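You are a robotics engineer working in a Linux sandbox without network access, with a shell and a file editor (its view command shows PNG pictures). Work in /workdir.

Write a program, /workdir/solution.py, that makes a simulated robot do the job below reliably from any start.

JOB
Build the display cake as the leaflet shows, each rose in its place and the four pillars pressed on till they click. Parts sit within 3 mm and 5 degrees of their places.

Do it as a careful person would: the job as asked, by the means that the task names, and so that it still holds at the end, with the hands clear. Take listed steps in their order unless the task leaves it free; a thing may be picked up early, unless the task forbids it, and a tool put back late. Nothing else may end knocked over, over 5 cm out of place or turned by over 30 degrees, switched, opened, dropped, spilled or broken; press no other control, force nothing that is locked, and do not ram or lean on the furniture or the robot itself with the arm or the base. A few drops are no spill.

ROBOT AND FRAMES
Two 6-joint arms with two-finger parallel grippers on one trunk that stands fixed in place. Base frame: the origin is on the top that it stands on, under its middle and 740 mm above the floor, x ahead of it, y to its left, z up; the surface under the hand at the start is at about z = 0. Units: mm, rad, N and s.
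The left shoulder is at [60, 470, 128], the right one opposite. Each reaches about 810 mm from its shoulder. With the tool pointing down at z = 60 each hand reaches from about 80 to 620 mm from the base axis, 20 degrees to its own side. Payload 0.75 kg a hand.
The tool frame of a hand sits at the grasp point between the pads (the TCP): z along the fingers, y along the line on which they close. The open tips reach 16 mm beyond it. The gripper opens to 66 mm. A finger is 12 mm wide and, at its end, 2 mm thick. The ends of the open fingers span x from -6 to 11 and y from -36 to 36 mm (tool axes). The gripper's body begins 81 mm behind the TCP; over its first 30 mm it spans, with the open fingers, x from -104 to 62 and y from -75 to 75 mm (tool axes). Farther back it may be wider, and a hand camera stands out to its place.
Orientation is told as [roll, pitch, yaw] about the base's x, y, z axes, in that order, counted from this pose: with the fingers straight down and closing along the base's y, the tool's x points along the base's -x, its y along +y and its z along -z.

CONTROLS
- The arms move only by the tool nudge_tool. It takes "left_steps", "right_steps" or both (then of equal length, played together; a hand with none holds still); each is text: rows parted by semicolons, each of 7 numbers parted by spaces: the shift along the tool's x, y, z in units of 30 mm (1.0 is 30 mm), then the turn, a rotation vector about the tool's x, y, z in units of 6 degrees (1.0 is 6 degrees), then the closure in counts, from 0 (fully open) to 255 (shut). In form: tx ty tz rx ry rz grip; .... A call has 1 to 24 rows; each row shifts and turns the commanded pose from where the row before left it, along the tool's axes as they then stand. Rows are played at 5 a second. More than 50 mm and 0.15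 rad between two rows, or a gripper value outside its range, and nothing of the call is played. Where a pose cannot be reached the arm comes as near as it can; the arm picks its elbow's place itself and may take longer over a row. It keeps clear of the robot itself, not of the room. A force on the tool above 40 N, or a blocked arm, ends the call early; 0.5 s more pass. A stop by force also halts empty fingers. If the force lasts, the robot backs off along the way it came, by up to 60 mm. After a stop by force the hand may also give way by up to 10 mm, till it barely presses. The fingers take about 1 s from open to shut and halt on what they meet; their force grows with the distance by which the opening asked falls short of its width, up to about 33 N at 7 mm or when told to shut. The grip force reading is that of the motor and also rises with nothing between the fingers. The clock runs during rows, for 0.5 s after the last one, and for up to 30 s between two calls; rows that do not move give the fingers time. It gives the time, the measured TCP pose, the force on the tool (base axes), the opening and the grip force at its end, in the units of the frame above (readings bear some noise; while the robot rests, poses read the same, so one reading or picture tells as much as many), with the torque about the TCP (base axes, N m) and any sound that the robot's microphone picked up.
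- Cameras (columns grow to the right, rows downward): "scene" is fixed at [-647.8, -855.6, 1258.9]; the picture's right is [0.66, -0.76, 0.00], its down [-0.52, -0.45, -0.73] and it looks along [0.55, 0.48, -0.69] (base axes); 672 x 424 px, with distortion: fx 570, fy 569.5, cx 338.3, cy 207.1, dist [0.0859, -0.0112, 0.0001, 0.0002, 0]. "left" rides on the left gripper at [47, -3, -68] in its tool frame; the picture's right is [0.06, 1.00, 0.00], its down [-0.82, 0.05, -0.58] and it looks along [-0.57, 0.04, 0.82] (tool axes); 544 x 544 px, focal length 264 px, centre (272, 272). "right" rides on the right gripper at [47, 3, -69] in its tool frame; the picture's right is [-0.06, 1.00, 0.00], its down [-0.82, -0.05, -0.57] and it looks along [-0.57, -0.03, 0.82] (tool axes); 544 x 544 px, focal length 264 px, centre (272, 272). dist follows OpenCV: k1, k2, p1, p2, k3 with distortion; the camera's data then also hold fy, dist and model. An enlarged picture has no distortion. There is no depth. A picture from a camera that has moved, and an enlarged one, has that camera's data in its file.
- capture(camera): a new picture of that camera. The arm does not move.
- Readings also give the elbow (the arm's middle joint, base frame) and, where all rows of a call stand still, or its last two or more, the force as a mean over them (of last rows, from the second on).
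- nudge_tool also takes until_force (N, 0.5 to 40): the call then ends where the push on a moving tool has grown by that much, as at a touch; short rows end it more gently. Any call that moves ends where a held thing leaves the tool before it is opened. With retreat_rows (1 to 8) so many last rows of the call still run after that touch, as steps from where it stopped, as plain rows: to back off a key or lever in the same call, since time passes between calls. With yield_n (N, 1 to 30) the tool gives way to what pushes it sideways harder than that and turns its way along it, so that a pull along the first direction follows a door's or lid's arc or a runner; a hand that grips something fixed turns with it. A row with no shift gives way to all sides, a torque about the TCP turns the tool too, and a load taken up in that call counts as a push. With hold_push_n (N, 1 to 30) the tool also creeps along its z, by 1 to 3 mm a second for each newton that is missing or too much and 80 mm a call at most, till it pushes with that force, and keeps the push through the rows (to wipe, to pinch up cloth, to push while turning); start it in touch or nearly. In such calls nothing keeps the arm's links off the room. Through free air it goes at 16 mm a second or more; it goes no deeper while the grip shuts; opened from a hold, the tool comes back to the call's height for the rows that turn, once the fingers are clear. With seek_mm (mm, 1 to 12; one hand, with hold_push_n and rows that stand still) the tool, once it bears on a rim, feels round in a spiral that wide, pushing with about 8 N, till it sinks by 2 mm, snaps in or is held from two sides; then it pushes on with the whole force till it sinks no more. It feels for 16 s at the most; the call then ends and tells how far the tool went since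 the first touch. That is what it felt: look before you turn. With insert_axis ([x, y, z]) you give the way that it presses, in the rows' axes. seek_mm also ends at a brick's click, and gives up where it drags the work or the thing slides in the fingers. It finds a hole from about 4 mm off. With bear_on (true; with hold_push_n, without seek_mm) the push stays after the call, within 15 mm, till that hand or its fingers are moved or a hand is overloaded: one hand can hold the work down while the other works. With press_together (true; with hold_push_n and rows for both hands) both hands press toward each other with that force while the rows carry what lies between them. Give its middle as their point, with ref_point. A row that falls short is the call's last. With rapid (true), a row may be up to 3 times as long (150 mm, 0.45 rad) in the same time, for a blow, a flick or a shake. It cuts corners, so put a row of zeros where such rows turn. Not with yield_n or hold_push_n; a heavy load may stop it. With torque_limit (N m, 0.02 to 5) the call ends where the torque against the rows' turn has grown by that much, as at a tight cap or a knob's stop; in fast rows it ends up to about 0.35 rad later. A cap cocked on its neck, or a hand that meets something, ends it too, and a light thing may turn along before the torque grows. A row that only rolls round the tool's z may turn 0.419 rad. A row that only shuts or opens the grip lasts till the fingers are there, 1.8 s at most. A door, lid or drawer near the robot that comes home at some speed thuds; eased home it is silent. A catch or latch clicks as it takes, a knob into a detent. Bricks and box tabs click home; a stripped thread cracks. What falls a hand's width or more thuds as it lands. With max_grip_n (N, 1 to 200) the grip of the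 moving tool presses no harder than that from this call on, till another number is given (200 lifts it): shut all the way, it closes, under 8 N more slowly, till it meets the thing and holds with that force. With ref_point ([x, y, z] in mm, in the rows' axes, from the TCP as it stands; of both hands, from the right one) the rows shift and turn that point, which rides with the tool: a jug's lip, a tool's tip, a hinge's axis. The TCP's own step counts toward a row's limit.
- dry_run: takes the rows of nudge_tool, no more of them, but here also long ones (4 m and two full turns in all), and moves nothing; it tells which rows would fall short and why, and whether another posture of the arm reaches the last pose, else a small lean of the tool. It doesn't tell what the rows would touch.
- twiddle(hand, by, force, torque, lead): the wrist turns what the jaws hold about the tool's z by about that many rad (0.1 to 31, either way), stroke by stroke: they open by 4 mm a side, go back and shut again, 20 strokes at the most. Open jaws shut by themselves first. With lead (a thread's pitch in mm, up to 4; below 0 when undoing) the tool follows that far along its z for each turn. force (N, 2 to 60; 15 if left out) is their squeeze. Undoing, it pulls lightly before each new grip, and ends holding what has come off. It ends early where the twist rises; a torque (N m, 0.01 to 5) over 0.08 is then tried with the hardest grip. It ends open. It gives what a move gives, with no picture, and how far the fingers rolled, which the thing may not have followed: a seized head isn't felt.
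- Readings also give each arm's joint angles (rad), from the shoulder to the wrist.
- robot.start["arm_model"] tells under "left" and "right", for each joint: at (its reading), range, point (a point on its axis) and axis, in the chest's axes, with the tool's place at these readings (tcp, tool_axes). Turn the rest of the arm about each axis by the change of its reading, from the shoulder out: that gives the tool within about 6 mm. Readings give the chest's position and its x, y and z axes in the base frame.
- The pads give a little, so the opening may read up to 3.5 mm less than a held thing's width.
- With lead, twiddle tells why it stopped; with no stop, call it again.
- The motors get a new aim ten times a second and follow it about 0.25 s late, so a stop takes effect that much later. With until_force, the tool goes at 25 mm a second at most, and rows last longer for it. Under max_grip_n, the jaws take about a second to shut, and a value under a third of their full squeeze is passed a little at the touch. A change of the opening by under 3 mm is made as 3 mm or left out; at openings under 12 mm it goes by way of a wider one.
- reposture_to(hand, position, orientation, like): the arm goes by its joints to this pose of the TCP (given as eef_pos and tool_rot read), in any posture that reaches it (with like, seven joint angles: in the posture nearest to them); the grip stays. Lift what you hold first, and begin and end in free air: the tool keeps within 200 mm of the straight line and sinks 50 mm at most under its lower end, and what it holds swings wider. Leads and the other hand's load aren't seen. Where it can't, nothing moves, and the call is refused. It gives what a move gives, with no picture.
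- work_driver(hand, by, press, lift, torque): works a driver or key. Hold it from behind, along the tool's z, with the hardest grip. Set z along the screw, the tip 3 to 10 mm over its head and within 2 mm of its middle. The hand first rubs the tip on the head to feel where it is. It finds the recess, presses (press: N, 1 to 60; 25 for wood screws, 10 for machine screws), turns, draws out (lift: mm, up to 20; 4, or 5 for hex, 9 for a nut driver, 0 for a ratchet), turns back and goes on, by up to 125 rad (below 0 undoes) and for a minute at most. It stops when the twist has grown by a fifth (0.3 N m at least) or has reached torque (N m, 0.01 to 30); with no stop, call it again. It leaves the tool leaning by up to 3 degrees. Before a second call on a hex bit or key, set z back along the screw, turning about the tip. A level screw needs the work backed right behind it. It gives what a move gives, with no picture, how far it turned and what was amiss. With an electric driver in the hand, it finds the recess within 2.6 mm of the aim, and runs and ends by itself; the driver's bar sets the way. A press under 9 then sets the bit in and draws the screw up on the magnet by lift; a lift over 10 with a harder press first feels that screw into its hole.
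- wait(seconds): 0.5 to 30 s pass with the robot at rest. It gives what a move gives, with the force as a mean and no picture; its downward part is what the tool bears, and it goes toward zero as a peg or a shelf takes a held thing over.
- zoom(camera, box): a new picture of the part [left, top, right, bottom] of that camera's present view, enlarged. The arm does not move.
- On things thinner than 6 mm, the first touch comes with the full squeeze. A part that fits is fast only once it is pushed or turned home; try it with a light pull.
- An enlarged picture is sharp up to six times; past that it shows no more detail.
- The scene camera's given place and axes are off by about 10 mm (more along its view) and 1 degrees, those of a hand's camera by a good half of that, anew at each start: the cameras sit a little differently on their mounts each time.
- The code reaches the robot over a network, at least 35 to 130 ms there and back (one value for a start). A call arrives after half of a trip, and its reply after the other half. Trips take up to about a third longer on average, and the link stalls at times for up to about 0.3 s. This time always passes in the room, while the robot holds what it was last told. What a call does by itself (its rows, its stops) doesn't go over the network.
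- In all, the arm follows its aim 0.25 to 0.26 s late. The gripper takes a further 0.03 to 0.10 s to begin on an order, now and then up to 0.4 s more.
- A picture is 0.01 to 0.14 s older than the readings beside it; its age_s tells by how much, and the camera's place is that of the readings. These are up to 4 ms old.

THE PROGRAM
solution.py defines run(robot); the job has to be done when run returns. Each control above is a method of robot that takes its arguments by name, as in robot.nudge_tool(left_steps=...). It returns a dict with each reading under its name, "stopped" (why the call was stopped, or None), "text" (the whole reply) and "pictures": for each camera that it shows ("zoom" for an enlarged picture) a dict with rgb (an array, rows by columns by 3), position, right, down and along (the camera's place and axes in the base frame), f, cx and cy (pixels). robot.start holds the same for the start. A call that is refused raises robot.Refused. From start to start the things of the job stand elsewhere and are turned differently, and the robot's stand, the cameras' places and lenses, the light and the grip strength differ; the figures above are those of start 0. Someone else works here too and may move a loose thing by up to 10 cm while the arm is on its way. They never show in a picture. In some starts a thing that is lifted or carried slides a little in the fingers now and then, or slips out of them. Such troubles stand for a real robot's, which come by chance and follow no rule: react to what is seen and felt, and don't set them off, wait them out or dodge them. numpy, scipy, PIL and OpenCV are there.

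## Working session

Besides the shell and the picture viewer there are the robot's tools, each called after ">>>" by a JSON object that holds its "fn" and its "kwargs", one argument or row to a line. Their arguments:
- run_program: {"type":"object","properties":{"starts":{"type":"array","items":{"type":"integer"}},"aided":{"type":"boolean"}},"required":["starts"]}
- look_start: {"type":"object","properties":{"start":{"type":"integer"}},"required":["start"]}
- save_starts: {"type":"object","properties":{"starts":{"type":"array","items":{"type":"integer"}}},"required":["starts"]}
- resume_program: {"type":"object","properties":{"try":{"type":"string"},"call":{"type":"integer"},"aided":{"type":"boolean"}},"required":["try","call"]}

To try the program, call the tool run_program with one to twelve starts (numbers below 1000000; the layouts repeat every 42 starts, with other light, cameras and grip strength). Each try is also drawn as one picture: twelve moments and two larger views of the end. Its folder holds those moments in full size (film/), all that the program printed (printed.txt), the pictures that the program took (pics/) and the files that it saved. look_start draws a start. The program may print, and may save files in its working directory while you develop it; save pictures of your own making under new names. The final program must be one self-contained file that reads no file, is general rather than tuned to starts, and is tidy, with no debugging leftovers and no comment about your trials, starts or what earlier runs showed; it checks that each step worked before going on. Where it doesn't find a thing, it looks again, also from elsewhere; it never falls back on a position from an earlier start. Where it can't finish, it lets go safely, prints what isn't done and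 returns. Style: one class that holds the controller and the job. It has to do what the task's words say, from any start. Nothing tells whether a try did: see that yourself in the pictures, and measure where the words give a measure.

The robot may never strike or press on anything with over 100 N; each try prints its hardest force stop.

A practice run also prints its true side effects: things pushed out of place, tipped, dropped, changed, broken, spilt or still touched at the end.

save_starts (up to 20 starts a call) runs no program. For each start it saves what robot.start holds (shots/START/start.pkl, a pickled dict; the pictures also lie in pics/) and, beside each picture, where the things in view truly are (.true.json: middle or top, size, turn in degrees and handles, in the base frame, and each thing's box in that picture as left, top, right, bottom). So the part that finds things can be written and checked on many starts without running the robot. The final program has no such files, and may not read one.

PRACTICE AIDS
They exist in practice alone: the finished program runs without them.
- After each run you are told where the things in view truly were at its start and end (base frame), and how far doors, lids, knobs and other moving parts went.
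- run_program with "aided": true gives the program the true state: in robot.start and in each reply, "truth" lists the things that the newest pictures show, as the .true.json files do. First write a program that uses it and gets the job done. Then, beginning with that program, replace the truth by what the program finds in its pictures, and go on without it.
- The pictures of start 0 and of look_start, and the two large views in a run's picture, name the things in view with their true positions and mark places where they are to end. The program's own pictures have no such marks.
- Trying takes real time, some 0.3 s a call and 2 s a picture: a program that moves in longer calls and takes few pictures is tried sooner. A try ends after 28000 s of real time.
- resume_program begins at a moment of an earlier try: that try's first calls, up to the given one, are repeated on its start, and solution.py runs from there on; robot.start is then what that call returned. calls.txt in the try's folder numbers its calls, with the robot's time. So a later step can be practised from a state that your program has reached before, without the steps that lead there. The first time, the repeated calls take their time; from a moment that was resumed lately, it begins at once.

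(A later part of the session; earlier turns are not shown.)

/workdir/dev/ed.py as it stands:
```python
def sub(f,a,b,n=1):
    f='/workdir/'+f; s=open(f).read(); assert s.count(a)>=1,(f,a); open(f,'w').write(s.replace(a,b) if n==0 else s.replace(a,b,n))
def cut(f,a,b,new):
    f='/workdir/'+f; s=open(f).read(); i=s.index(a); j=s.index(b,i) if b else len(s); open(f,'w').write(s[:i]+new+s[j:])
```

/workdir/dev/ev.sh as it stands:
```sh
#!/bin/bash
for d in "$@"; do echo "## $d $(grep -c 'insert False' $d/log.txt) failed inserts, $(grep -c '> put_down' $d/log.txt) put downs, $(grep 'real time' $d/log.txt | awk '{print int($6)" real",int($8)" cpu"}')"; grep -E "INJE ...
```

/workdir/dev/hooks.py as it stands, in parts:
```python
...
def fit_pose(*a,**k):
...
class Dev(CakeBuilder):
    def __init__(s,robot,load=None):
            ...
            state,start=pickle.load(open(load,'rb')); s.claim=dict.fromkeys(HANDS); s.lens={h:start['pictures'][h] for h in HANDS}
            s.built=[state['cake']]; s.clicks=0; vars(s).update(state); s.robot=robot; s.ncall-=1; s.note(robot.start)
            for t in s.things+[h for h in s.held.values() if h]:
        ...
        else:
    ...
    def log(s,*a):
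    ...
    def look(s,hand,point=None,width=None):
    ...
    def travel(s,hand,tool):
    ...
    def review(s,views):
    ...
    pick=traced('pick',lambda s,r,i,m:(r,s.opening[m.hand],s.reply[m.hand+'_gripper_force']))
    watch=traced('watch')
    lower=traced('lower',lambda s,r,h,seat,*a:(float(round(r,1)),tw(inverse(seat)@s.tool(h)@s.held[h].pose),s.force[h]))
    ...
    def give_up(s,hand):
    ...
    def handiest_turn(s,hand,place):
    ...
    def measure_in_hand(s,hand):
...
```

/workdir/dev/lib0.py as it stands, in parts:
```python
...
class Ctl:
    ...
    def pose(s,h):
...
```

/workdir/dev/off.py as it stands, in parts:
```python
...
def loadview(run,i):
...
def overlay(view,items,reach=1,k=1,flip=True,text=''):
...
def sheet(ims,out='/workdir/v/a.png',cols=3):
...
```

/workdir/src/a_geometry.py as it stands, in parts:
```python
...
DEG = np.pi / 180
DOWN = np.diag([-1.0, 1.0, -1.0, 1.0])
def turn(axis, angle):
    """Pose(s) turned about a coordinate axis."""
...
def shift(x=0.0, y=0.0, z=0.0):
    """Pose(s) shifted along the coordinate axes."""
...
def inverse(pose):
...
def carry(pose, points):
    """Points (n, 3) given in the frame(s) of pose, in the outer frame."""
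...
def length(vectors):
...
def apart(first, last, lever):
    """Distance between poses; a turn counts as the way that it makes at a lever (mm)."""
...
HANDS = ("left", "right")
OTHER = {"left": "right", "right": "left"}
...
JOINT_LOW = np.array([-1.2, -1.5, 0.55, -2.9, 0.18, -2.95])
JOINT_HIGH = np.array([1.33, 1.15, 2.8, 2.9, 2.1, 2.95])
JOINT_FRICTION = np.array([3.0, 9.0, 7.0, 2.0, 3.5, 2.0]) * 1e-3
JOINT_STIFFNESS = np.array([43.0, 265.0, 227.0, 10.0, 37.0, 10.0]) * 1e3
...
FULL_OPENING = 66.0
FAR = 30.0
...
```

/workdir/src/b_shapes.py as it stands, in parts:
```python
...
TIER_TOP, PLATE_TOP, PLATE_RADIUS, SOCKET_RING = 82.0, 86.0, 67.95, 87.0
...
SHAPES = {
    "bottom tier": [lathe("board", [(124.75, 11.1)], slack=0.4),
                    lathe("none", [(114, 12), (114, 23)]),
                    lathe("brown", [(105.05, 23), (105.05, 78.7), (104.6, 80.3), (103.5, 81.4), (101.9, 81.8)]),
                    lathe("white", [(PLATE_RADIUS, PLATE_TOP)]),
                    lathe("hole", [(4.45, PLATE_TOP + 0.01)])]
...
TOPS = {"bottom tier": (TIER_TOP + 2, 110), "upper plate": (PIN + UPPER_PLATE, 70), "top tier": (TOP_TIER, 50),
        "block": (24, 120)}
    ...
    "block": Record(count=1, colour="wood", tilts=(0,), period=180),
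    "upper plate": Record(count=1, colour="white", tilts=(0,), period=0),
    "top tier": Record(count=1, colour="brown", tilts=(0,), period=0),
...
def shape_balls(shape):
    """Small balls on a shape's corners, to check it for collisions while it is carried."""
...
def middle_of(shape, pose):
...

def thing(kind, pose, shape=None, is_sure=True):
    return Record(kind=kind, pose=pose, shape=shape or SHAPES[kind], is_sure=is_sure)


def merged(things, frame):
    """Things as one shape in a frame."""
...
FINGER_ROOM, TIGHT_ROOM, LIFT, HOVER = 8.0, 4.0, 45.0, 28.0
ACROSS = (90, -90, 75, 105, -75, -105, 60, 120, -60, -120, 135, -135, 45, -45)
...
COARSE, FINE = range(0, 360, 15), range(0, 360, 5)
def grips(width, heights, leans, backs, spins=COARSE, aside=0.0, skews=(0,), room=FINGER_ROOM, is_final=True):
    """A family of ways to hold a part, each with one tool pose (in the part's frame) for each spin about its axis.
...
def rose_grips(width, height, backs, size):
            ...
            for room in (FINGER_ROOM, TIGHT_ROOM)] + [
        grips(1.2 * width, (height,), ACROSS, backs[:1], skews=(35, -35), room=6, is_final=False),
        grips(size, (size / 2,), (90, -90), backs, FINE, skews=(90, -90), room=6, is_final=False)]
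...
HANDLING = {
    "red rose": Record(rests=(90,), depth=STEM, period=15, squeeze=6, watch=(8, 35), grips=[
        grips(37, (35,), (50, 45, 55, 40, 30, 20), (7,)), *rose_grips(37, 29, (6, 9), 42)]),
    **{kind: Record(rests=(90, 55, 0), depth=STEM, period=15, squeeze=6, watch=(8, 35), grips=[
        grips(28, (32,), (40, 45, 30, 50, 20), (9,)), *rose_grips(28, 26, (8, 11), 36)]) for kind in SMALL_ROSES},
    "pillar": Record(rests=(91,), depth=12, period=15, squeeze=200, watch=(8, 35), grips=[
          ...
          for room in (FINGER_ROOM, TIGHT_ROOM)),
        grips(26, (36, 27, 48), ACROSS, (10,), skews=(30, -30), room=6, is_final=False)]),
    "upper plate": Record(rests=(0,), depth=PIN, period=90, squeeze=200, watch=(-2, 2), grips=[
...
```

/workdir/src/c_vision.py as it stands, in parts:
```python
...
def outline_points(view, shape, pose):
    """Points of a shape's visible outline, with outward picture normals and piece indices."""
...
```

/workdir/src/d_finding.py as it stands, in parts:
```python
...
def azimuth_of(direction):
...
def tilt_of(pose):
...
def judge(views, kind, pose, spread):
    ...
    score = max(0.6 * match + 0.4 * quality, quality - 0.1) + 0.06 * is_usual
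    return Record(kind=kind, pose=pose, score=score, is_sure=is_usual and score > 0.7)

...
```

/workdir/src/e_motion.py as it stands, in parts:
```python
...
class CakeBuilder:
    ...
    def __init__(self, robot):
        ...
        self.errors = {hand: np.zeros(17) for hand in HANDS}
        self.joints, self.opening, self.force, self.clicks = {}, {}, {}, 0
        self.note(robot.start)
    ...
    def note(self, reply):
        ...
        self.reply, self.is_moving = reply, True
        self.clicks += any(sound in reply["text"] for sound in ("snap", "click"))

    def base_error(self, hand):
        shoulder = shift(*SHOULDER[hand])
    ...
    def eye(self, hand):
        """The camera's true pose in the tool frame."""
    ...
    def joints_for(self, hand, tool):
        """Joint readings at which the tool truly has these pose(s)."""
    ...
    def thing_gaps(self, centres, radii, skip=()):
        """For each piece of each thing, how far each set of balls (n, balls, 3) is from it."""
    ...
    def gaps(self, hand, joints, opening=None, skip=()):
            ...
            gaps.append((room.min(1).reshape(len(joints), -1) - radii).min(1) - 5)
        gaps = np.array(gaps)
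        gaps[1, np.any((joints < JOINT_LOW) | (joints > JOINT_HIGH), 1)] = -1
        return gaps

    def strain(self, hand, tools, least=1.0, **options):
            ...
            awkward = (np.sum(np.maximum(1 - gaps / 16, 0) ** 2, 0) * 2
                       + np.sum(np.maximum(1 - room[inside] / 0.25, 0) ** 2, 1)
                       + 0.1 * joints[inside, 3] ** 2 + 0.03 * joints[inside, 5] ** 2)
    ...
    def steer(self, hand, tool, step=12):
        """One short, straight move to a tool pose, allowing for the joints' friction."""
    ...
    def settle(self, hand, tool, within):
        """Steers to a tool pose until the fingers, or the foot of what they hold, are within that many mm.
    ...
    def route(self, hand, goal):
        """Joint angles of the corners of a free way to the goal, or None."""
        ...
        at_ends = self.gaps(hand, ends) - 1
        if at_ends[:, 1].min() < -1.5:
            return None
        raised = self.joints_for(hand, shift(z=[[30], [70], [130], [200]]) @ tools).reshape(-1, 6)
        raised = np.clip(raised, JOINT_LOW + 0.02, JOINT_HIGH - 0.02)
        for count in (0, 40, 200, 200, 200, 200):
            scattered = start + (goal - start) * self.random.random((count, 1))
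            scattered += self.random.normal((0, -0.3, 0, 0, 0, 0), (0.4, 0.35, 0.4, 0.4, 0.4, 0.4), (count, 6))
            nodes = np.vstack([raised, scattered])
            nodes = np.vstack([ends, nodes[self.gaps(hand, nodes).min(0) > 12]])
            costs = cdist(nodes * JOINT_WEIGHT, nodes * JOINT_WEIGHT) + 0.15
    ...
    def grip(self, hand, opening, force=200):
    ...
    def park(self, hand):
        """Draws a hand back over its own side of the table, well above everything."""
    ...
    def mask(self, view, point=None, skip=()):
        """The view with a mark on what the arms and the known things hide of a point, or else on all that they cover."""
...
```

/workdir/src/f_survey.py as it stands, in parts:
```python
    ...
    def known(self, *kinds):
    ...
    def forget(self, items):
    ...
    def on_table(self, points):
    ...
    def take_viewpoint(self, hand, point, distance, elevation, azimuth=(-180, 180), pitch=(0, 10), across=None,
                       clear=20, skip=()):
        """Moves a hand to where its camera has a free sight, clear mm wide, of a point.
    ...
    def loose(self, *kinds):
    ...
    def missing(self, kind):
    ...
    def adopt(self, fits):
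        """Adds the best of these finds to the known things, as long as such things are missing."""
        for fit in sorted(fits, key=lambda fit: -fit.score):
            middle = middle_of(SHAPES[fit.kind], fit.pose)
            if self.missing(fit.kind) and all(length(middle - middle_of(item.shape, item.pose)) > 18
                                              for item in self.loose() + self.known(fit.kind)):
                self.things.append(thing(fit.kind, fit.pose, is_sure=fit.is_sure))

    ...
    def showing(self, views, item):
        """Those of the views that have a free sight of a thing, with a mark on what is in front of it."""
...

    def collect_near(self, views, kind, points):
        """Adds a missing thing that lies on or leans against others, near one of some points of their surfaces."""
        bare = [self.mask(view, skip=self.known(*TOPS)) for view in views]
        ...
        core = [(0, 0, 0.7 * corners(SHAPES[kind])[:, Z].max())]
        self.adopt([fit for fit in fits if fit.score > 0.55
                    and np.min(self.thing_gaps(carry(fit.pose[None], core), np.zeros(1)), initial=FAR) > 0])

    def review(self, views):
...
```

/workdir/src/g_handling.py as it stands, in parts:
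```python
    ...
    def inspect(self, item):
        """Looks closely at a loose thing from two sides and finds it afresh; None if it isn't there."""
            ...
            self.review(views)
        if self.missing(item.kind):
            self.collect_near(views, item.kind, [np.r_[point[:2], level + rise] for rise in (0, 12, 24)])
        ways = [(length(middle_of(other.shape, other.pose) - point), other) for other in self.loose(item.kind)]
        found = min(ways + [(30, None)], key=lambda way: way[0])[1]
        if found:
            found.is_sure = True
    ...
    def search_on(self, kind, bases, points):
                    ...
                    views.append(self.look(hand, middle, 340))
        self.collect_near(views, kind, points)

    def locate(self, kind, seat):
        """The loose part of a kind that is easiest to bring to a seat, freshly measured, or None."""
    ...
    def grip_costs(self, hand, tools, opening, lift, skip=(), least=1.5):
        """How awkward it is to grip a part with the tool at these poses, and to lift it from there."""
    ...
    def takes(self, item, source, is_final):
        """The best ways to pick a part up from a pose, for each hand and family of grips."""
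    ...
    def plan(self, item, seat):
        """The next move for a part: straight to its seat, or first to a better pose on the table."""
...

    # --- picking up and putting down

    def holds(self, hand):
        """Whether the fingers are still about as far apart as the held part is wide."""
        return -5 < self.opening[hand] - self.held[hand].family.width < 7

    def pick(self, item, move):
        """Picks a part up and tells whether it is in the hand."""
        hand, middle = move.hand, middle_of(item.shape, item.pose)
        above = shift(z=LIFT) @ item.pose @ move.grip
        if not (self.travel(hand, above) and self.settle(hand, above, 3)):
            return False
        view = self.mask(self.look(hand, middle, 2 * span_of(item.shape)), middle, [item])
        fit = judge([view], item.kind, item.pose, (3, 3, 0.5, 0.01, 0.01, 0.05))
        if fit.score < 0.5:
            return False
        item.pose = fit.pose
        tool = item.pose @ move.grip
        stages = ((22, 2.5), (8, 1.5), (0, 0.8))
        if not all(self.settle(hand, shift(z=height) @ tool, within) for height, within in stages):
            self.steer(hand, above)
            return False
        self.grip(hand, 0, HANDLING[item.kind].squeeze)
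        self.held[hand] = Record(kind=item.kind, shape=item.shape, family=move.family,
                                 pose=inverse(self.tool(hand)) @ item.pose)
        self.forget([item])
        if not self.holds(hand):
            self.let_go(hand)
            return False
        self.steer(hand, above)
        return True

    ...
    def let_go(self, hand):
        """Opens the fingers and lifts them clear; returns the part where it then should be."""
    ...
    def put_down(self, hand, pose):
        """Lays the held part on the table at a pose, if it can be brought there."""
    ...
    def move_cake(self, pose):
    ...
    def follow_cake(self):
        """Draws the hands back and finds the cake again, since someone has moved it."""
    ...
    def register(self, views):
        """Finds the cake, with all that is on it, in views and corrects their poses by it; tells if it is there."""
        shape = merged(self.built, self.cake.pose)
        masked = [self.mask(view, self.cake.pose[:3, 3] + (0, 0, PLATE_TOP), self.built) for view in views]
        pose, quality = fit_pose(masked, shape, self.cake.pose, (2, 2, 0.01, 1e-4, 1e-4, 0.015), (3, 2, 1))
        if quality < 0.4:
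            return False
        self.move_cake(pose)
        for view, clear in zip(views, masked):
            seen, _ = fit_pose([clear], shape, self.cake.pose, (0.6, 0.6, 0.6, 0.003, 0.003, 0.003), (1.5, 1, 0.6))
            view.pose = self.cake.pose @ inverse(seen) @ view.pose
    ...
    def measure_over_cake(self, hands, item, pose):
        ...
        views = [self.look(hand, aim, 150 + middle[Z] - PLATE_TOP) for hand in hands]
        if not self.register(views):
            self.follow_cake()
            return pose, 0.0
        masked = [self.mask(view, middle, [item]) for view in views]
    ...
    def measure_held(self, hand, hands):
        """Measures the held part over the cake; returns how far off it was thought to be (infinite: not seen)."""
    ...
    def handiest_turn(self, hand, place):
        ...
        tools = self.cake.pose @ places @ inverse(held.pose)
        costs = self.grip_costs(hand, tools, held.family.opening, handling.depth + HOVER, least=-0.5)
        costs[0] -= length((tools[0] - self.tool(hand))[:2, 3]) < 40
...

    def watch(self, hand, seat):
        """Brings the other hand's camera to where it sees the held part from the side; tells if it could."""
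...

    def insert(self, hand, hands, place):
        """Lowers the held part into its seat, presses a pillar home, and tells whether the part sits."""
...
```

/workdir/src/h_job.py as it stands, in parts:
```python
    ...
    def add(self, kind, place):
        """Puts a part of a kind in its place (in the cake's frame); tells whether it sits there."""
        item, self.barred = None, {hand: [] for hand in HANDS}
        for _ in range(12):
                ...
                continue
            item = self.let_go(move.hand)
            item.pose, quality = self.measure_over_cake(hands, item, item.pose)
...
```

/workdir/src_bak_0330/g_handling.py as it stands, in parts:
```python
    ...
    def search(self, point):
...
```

```bash
cd /workdir; cat > dev/t54.py <<'EOF'
# single-camera register quality by kind, at hover
exec(open('/workdir/dev/off.py').read())
import re
res={}
for run in sorted(glob.glob('/workdir/runs/022_*'))[int(sys.argv[1])::2]:
    L=open(run+'/log.txt').read().split('\n')
    for i,l in enumerate(L):
        if 'watch True' in l and 'over cake' in L[i+1]:
            vi=int(re.search(r' v(\d+)\]',l).group(1)); c,v=loadview(run.split('/')[-1],vi)
            shape=merged(c.built,c.cake.pose); m=c.mask(v,c.cake.pose[:3,3]+(0,0,PLATE_TOP),c.built)
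            q=[fit_pose([m],shape,shift(x=d)@c.cake.pose,(2,2,.01,1e-4,1e-4,.015),(3,2,1))[1] for d in (0,25)]
            n=len(outline_points(m,shape,c.cake.pose)[0])
            res.setdefault(c.held[v.hand].kind.split()[-1],[]).append((round(q[0],2),round(q[1],2),n))
for k,v in res.items(): v=np.array(v); print(k,len(v),'q',np.sort(v[:,0])[:6],'moved',np.sort(v[:,1])[-5:],'n',np.sort(v[:,2])[:5])
EOF
(OMP_NUM_THREADS=1 python dev/t54.py 0 > /tmp/a1.txt 2>&1 &  OMP_NUM_THREADS=1 python dev/t54.py 1 > /tmp/a2.txt 2>&1; wait); cat /tmp/a1.txt /tmp/a2.txt
```

```text
rose 25 q [0.78 0.8  0.82 0.82 0.85 0.86] moved [0.17 0.19 0.19 0.26 0.27] n [ 79.  81.  82. 100. 135.]
pillar 24 q [0.78 0.8  0.8  0.8  0.81 0.81] moved [0.16 0.17 0.18 0.21 0.21] n [ 77.  87. 104. 115. 126.]
plate 7 q [0.   0.   0.   0.25 0.5  0.75] moved [0.   0.   0.   0.04 0.1 ] n [ 0.  0.  0.  5. 10.]
tier 6 q [0.87 0.9  0.94 0.95 0.99 1.  ] moved [0.08 0.09 0.1  0.11 0.25] n [19. 20. 22. 50. 67.]
topper 6 q [0.91 0.99 0.99 0.99 1.   1.  ] moved [0.05 0.11 0.14 0.16 0.23] n [65. 72. 81. 85. 87.]
rose 26 q [0.63 0.72 0.72 0.76 0.8  0.8 ] moved [0.19 0.2  0.21 0.22 0.38] n [ 85.  87.  99. 134. 141.]
pillar 24 q [0.   0.   0.68 0.69 0.78 0.79] moved [0.17 0.18 0.18 0.24 0.24] n [ 0.  0. 45. 53. 74.]
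plate 6 q [0.   0.   0.2  0.45 0.6  0.65] moved [0.   0.   0.   0.   0.05] n [ 0.  0.  4. 10. 14.]
tier 6 q [0.3  0.95 0.96 0.97 1.   1.  ] moved [0.03 0.05 0.11 0.15 0.16] n [ 6. 21. 22. 26. 26.]
topper 6 q [0.84 0.86 0.98 0.98 0.99 1.  ] moved [0.04 0.04 0.07 0.09 0.1 ] n [35. 75. 81. 81. 85.]
```

```bash
cd /workdir; cat > /tmp/e.py <<'EOF'
exec(open('/workdir/dev/ed.py').read())
a='src/a_geometry.py'; b='src/b_shapes.py'; e='src/e_motion.py'; g='src/g_handling.py'; f='src/f_survey.py'; h='src/h_job.py'
sub(a,'JOINT_FRICTION =','JOINT_MARGIN = np.array([0.25, 0.25, 0.4, 0.25, 0.25, 0.25])\nJOINT_FRICTION =')
sub(b,'grips(1.2 * width, (height,), ACROSS, backs[:1], skews=(35, -35), room=6,','grips(1.07 * width, (height,), ACROSS, backs[:1], skews=(35, -35), room=7.5,')
sub(b,'''        grips(26, (36, 27, 48), ACROSS, (10,), skews=(30, -30), room=6, is_final=False)]),''',
'''        grips(19, (58, 17), ACROSS, (10, 13), FINE, room=TIGHT_ROOM + 1, is_final=False),
        grips(19, (36, 27, 48), ACROSS, (10,), skews=(30, -30), is_final=False)]),''')
sub(e,'''        gaps = np.array(gaps)
        gaps[1, np.any((joints < JOINT_LOW) | (joints > JOINT_HIGH), 1)] = -1
        return gaps
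''','''        return np.array(gaps)
''')
sub(e,'room[inside] / 0.25,','room[inside] / JOINT_MARGIN,')
sub(e,'''        if at_ends[:, 1].min() < -1.5:
            return None
        raised = self.joints_for(hand, shift(z=[[30], [70], [130], [200]]) @ tools).reshape(-1, 6)
        raised = np.clip(raised, JOINT_LOW + 0.02, JOINT_HIGH - 0.02)
''','''        if at_ends[:, 1].min() < -1.5 or np.any((goal < JOINT_LOW - 0.05) | (goal > JOINT_HIGH + 0.03)):
            return None
        raised = self.joints_for(hand, shift(z=[[30], [70], [130], [200]]) @ tools).reshape(-1, 6)
''')
sub(e,'''            nodes = np.vstack([raised, scattered])
''','''            nodes = np.clip(np.vstack([raised, scattered]), JOINT_LOW + 0.02, JOINT_HIGH - 0.02)
''')
sub(e,'''self.joints, self.opening, self.force, self.clicks = {}, {}, {}, 0''','''self.joints, self.opening, self.force, self.clicks, self.knocks = {}, {}, {}, 0, 0''')
sub(e,'''        self.clicks += any(sound in reply["text"] for sound in ("snap", "click"))
''','''        self.clicks += any(sound in reply["text"] for sound in ("snap", "click"))
        self.knocks += "passed its limit" in reply["text"]
''')
# finds that sink into other things
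sub(f,'''            middle = middle_of(SHAPES[fit.kind], fit.pose)
            if self.missing(fit.kind) and all(length(middle - middle_of(item.shape, item.pose)) > 18
                                              for item in self.loose() + self.known(fit.kind)):
''','''            middle = middle_of(SHAPES[fit.kind], fit.pose)
            if self.missing(fit.kind) and all(length(middle - middle_of(item.shape, item.pose)) > 18
                                              for item in self.loose() + self.known(fit.kind)):
''')
sub(g,'''    # --- picking up and putting down
''','''    # --- picking up and putting down

    def push_clear(self, item):
        """Pushes a part that can't be gripped away from its neighbours, with the shut fingertips."""
        points, middle = carry(item.pose, shape_balls(item.shape)[:, :3]), middle_of(item.shape, item.pose)
        pushes = []
        for way, hand in itertools.product(turn(Z, np.array(COARSE) * DEG)[:, :3, X], HANDS):
            swept = points + np.linspace(0, LIFT, 6)[:, None, None] * way
            gaps = np.array(self.thing_gaps(swept, np.zeros(len(points)), [item]) + [np.full(6, FAR)])
            if np.any(gaps < np.minimum(gaps[:, :1], 0) - 1) or not self.on_table(swept[-1]).all():
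                continue
            tip = middle + (np.min((points - middle) @ way) - 8) * way
            toward, lean, roll = self.random.uniform(0, (360, 55, 360), (200, 3)).T * DEG
            tools = (shift(*tip[:2], points[:, Z].min() + 9) @ turn(Z, toward) @ turn(Y, lean) @ turn(Z, roll)
                     @ DOWN @ shift(z=-16))
            costs = (self.grip_costs(hand, tools, 1, LIFT) + np.sum(FAR - gaps[:, -1]) / 10
                     + self.grip_costs(hand, shift(*way * LIFT) @ tools, 1, LIFT, [item]))
            pushes.append(Record(cost=costs.min(), hand=hand, tool=tools[costs.argmin()], way=way * LIFT))
        push = min(pushes, key=lambda push: push.cost, default=None)
        if not push or push.cost > 50:
            return
        hand, above = push.hand, shift(z=LIFT) @ push.tool
        self.barred[hand].append((push.tool, 5))
        self.park(OTHER[hand])
        self.grip(hand, 0, 15)
        if self.travel(hand, above):
            if self.settle(hand, above, 3) and self.settle(hand, push.tool, 1.5):
                self.steer(hand, shift(*push.way) @ push.tool, 6)
            self.steer(hand, shift(z=LIFT) @ self.tool(hand))
        self.grip(hand, FULL_OPENING)
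''')
sub(g,'''        pose, quality = fit_pose(masked, shape, self.cake.pose, (2, 2, 0.01, 1e-4, 1e-4, 0.015), (3, 2, 1))
''','''        if sum(len(outline_points(view, shape, self.cake.pose)[0]) for view in masked) < 30:
            return True
        pose, quality = fit_pose(masked, shape, self.cake.pose, (2, 2, 0.01, 1e-4, 1e-4, 0.015), (3, 2, 1))
''')
sub(g,'''        if quality < 0.4:
            return False
        self.move_cake(pose)
''','''        if quality < 0.4:
            self.follow_cake()
            return False
        self.move_cake(pose)
''')
sub(g,'''"""Finds the cake, with all that is on it, in views and corrects their poses by it; tells if it is there."""''',
'''"""Finds the cake, with all that is on it, in views and corrects their poses by it.

        Where the views show that it is gone, it is looked for, and False is returned.
        """''')
sub(g,'''        if not self.register(views):
            self.follow_cake()
''','''        if not self.register(views):
''')
sub(g,'handling.depth + HOVER, least=-0.5)','handling.depth + HOVER / 2, least=-0.5)')
cut(g,'    def watch(self','    def insert(self','''    def watch(self, hand, place):
        """Brings the other hand's camera to where it sees the held part from the side, and measures the part.

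        Returns the hands whose cameras see it, or None.
        """
        held, handling = self.held[hand], HANDLING[self.held[hand].kind]
        self.measure_in_hand(hand)
        if not (self.holds(hand) and self.register([self.look(hand, carry(self.cake.pose, [place[:3, 3]])[0], 250)])):
            return None
        seat = self.cake.pose @ place
        tool = seat @ inverse(held.pose)
        self.claim[hand] = list(self.joints_for(hand, shift(z=[-10, 15, LIFT + 10]) @ tool))
        is_there = self.take_viewpoint(OTHER[hand], seat[:3, 3] + (0, 0, handling.depth + 8), (150, 240),
                                       handling.watch, across=azimuth_of((tool @ self.eye(hand))[:3, Z]), clear=25,
                                       skip=self.known(*TOPS))
        self.claim[hand] = None
        if is_there:
            self.measure_held(hand, HANDS)
            return HANDS
        return None if held.kind == "upper plate" else [hand]

    def fit_part(self, hand, place):
        """Fits the held part to a place (in the cake's frame); returns the hands that see it there, or None."""
        held, hands = self.held[hand], None
        depth = HANDLING[held.kind].depth

        def hover(height):
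            return shift(z=depth + height) @ self.cake.pose @ place @ inverse(held.pose)

        if not self.measure_in_hand(hand):
            return None
        for _ in range(9):
            place = self.handiest_turn(hand, place) if self.holds(hand) else None
            if place is None:
                break
            if not hands or apart(self.tool(hand), hover(14), 120) > 40:
                self.park(OTHER[hand])
                is_over = any(self.holds(hand) and self.travel(hand, hover(height)) for height in (HOVER, HOVER / 2))
                hands = self.watch(hand, place) if is_over else None
            elif (self.settle(hand, hover(12), 2) and self.measure_held(hand, hands) < 6
                  and self.settle(hand, hover(5), 1) and self.measure_held(hand, hands) < 2.5
                  and self.settle(hand, hover(3), 0.6) and self.insert(hand, hands, place)):
                return hands
            else:
                self.settle(hand, shift(z=max(hover(14)[Z, 3] - self.tool(hand)[Z, 3], 0)) @ self.tool(hand), 3)
        return None

''')
cut(h,'        item, self.barred = None','            item = self.let_go(move.hand)','''        item, self.barred, self.knocks = None, {hand: [] for hand in HANDS}, 0
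        for _ in range(14):
            if self.knocks > 2:
                break
            seat = self.cake.pose @ place
            item = item or self.locate(kind, seat)
            move = item and self.plan(item, seat)
            is_held = move and self.pick(item, move)
            if item and not move:
                self.push_clear(item)
            if move and not is_held:
                self.barred[move.hand].append((item.pose @ move.grip, 2))
            item = hands = None
            if not is_held:
                continue
            if move.is_final:
                hands = self.fit_part(move.hand, place)
            else:
                self.put_down(move.hand, move.target)
            if not hands:
                if self.held[move.hand] and self.holds(move.hand):
                    self.barred[move.hand].append((move.target @ move.grip, 1))
                self.give_up(move.hand)
                continue
''')
EOF
python /tmp/e.py; sed -i "s/s.clicks=0; vars/s.clicks=s.knocks=0; vars/; s/^    watch=traced('watch')/    watch=traced('watch'); push_clear=traced('push_clear',pre=lambda s,i:brief(i.pose))/" dev/hooks.py; sed -i 's/watch False/watch None|push_clear/' dev/ev.sh
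cat > dev/t55.py <<'EOF'
exec(open('/workdir/dev/off.py').read())
for run,vi,kind,near in (('026_start17',78,'yellow rose',(493,135)),('026_start14',533,'pillar',(375,-300)),('023_start13',198,'pillar',(144,-378)),('023_start3',105,'yellow rose',(287,93))):
    c,_=loadview(run,vi); c.barred={h:[] for h in HANDS}
    item=min(c.loose(kind),key=lambda t:length(t.pose[:2,3]-near))
    print(run,kind,np.round(item.pose[:3,3]),[(t.hand,t.family.width,t.costs.min().round(1)) for t in c.takes(item,item.pose,False)])
    c.park=lambda h:1; c.grip=lambda *a:1; c.settle=lambda *a:1
    c.travel=lambda h,t:print('  travel',h,np.round(t[:3,3]),t[:3,2],c.route(h,c.joints_for(h,t)) is not None) or 1
    c.steer=lambda h,t,*a:print('  steer',np.round(t[:3,3]))
    t=time.process_time(); c.push_clear(item); print('  %.1fs'%(time.process_time()-t))
EOF
python dev/t55.py
```

```text
026_start17 yellow rose [493. 135.   2.] []
  travel left [495. 153.  66.] [-0.37 -0.56 -0.74] True
  steer [495. 108.  21.]
  steer [547. 116. 185.]
  0.7s
026_start14 pillar [ 375. -300.   25.] [('right', 19, np.float64(7.3))]
  travel right [ 357. -274.   82.] [ 0.06  0.13 -0.99] True
  steer [ 402. -274.   37.]
  steer [ 448. -326.  219.]
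  0.8s
023_start13 pillar [ 144. -378.   13.] []
  travel right [  73. -342.   69.] [-0.29 -0.21 -0.93] True
  steer [ 116. -353.   24.]
  steer [ 120. -291.  203.]
  0.4s
023_start3 yellow rose [287.  93.  14.] [('left', 29.96, np.float64(7.9)), ('left', 36, np.float64(6.9))]
  travel left [281.  89.  69.] [-0.01 -0.12 -0.99] True
  steer [320. 111.  24.]
  steer [365.  98. 200.]
  0.6s
```

```bash
cd /workdir; sed -i 's/"upper plate": Record(count=1, colour="white", tilts=(0,), period=0)/"upper plate": Record(count=1, colour="white", tilts=(0, 42), period=0)/' src/b_shapes.py; sed -n '/INJECTED DROP upper/,/plan None/p' runs/026_start6/log.txt | cut -c1-150; cat > dev/t56.py <<'EOF'
exec(open('/workdir/dev/off.py').read())
ims=[]
for run,vis in (('026_start6',(207,)),('026_start6',(208,)),('026_start6',(209,210)),('026_start6',(211,212))):
    c,_=loadview(run,vis[-1]); vs=[loadview(run,i)[1] for i in vis]; c.barred={h:[] for h in HANDS}
    c.forget(c.loose('upper plate')); t=time.process_time(); c.review(vs)
    for item in c.loose('upper plate'):
        print(vis,np.round(middle_of(item.shape,item.pose)),tilt_of(item.pose),item.is_sure,time.process_time()-t,[(t.hand,t.costs.min().round(1)) for t in c.takes(item,item.pose,False)])
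    for v in vs: ims.append(overlay(v,[(i.shape,i.pose) for i in c.loose('upper plate')],k=0.9,text=run))
sheet(ims)
EOF
python dev/t56.py
```

```text
[1071 1473 v202] INJECTED DROP upper plate [ 312.8 -180.1  191.5] tilt 3.8 az 91 head 34.7 from cake 141.83720815631915
[1073 1476 v202] travel failed right [252.85 -55.56 221.59]
[1073 1476 v202] in hand False 0.09 moved [ 0.  0.  0.  0.  0. -0.] open 0.0
[1073 1476 v202] fit_part None 
[1073 1476 v202] GIVE UP right 0.0
[1090 1504 v206] collect_near upper plate 4 2 [] 2s
[1093 1509 v207]   found upper plate [ 344.4 -121.1   -0. ] tilt 0.2 az -105 head -7.1
[1099 1518 v209]   found upper plate [ 346.5 -110.8    0.1] tilt 0.3 az -123 head 2.1
[1099 1518 v209] inspect [ 346.5 -110.8    0.1] tilt 0.3 az -123 head 2.1 
[1105 1525 v211]   found upper plate [ 346.3 -111.2    0.1] tilt 0.3 az -117 head -2.8
[1105 1525 v211] inspect [ 346.3 -111.2    0.1] tilt 0.3 az -117 head -2.8 
[1105 1525 v211] plan None 
(207,) [ 346. -111.   17.] 0.26738891443660273 False 1.261367394 []
(208,) [ 357. -136.   52.] 43.617680667746235 False 0.367655512 [('right', np.float64(0.1))]
(209, 210) [ 333. -135.   51.] 42.984718282165915 False 2.232664109 []
(211, 212) [ 359. -139.   51.] 45.286891015133534 False 0.6798238420000002 [('right', np.float64(0.3))]
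```

View /workdir/v/a.png

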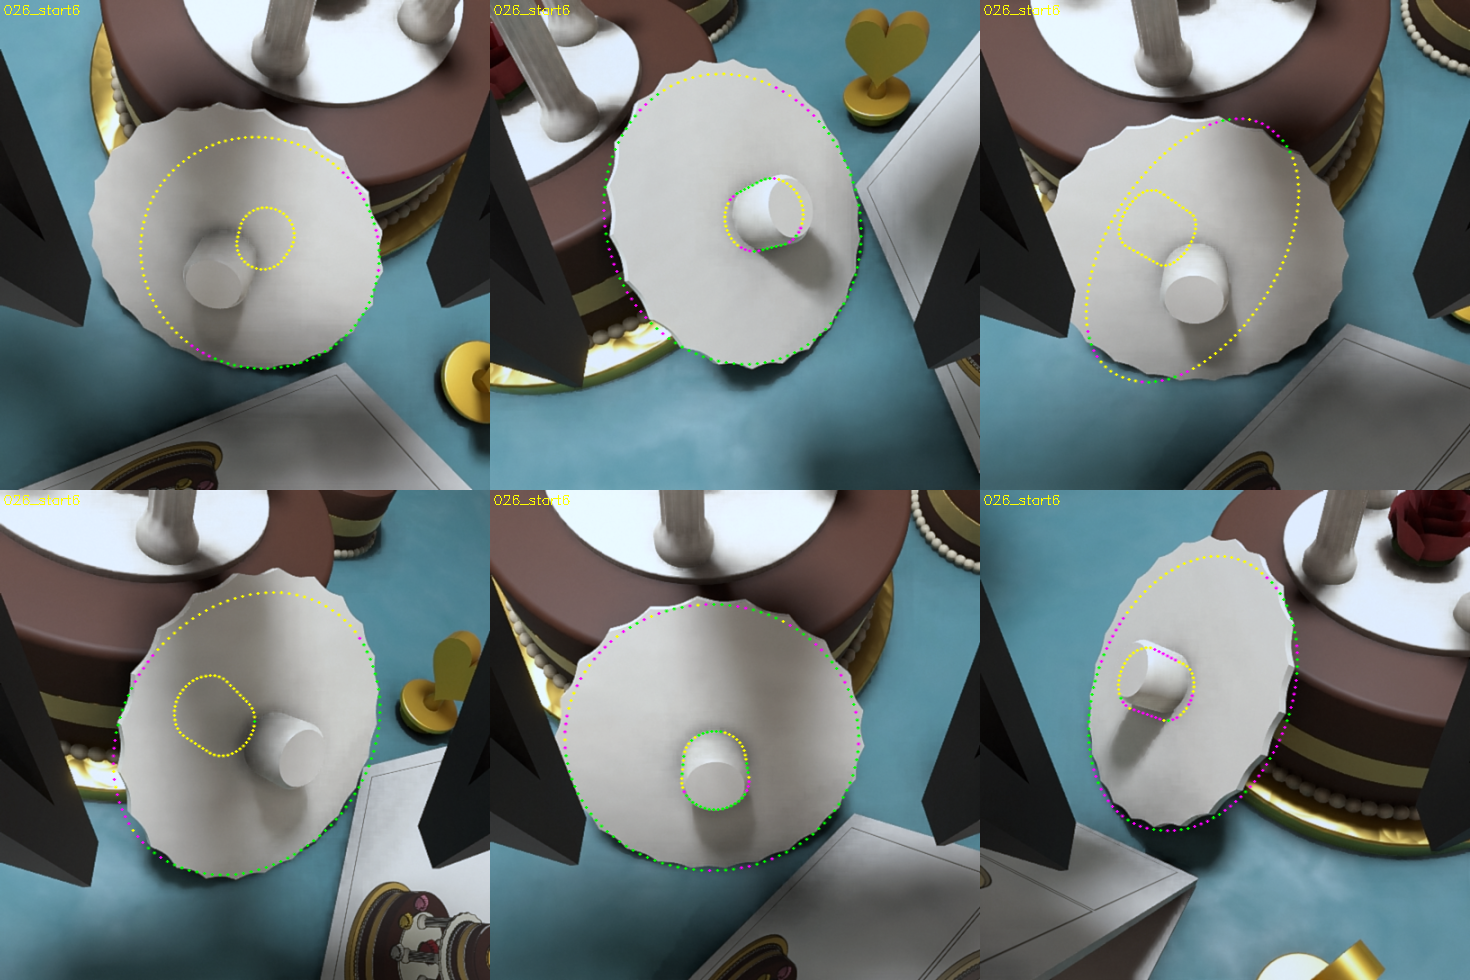

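```bash
cd /workdir; cat > /tmp/e.py <<'EOF'
exec(open('/workdir/dev/ed.py').read())
b='src/b_shapes.py'; g='src/g_handling.py'; f='src/f_survey.py'
sub(b,'tilts=(0, 42), period=0','tilts=(0, 45), period=0')
sub(b,'''def thing(kind, pose, shape=None, is_sure=True):
    return Record(kind=kind, pose=pose, shape=shape or SHAPES[kind], is_sure=is_sure)
''','''def thing(kind, pose, shape=None, score=1.0, is_sure=True):
    return Record(kind=kind, pose=pose, shape=shape or SHAPES[kind], score=score, is_sure=is_sure)
''')
sub('src/d_finding.py','''    return Record(kind=kind, pose=pose, score=score, is_sure=is_usual and score > 0.7)''','''    return thing(kind, pose, score=score, is_sure=is_usual and score > 0.7)''')
sub(f,'''            middle = middle_of(SHAPES[fit.kind], fit.pose)
''','''            middle = middle_of(fit.shape, fit.pose)
''')
sub(f,'self.things.append(thing(fit.kind, fit.pose, is_sure=fit.is_sure))','self.things.append(fit)')
sub(f,'''    def collect_near(self, views, kind, points):
        """Adds a missing thing that lies on or leans against others, near one of some points of their surfaces."""''','''    def spot_near(self, views, kind, points):
        """Finds of a thing that lies on or leans against others, near one of some points of their surfaces."""''')
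sub(f,'''        self.adopt([fit for fit in fits if fit.score > 0.55
                    and np.min(self.thing_gaps(carry(fit.pose[None], core), np.zeros(1)), initial=FAR) > 0])
''','''        return [fit for fit in fits if fit.score > 0.55
                and np.min(self.thing_gaps(carry(fit.pose[None], core), np.zeros(1)), initial=FAR) > 0]
''')
sub(g,'self.collect_near(views, kind, points)','self.adopt(self.spot_near(views, kind, points))')
cut(g,'        if self.missing(item.kind):\n            self.collect_near','        if found:','''        weak = [other for other in self.loose(item.kind) if other.score < 0.7 and self.showing(views, other)]
        self.forget(weak)
        if self.missing(item.kind):
            points = [np.r_[point[:2], level + rise] for rise in (0, 12, 24)]
            self.adopt(weak + self.spot_near(views, item.kind, points))
        ways = [(length(middle_of(other.shape, other.pose) - point), other) for other in self.loose(item.kind)]
        found = min(ways + [(30, None)], key=lambda way: way[0])[1]
''')
EOF
python /tmp/e.py; sed -n '/def inspect/,/def search_table/p' src/g_handling.py
cat > dev/t56.py <<'EOF'
exec(open('/workdir/dev/off.py').read())
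ims=[]
for run,vis in (('026_start6',(207,208)),('026_start6',(209,210)),('026_start6',(211,212))):
    c,_=loadview(run,vis[-1]); vs=[loadview(run,i)[1] for i in vis]; c.barred={h:[] for h in HANDS}
    for t in c.things: t.score=1
    it=iter(vs); c.park=lambda h:1; c.take_viewpoint=lambda *a,**k:1; c.look=lambda *a:next(it)
    t=time.process_time(); r=c.inspect(c.loose('upper plate')[0])
    for item in c.loose('upper plate'):
        print(vis,r is not None,item.score,np.round(middle_of(item.shape,item.pose)),tilt_of(item.pose),item.is_sure,time.process_time()-t,[(t.hand,t.costs.min().round(1)) for t in c.takes(item,item.pose,False)])
    for v in vs: ims.append(overlay(v,[(i.shape,i.pose) for i in c.loose('upper plate')],k=0.6,text=run))
sheet(ims)
EOF
python dev/t56.py
```

```text
    def inspect(self, item):
        """Looks closely at a loose thing from two sides and finds it afresh; None if it isn't there."""
        point, level = middle_of(item.shape, item.pose), carry(item.pose, corners(item.shape))[:, Z].min()
        hand, views = self.near_hand(point), []
        self.park(OTHER[hand])
        for elevation in ((68, 86), (38, 54)):
            across = azimuth_of(point - views[0].pose[:3, 3]) if views else None
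            if self.take_viewpoint(hand, point, (200, 250), elevation, across=across, clear=30, skip=[item]):
                views.append(self.look(hand, point, 200 + span_of(item.shape) / 2))
        self.forget([item])
        if level < 30:
            self.review(views)
        weak = [other for other in self.loose(item.kind) if other.score < 0.7 and self.showing(views, other)]
        self.forget(weak)
        if self.missing(item.kind):
            points = [np.r_[point[:2], level + rise] for rise in (0, 12, 24)]
            self.adopt(weak + self.spot_near(views, item.kind, points))
        ways = [(length(middle_of(other.shape, other.pose) - point), other) for other in self.loose(item.kind)]
        found = min(ways + [(30, None)], key=lambda way: way[0])[1]
        if found:
            found.is_sure = True
        return found

    def search_table(self, point):
(207, 208) False 0.7617021276595745 [ 360. -138.   55.] 47.55939445758637 False 0.686128122 [('right', np.float64(0.3))]
(209, 210) False 0.7709677419354839 [ 332. -137.   54.] 46.335279128982094 False 0.9803208970000001 []
(211, 212) False 0.7441558441558441 [ 359. -139.   54.] 47.00628760966063 False 0.672432776 [('right', np.float64(0.3))]
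```

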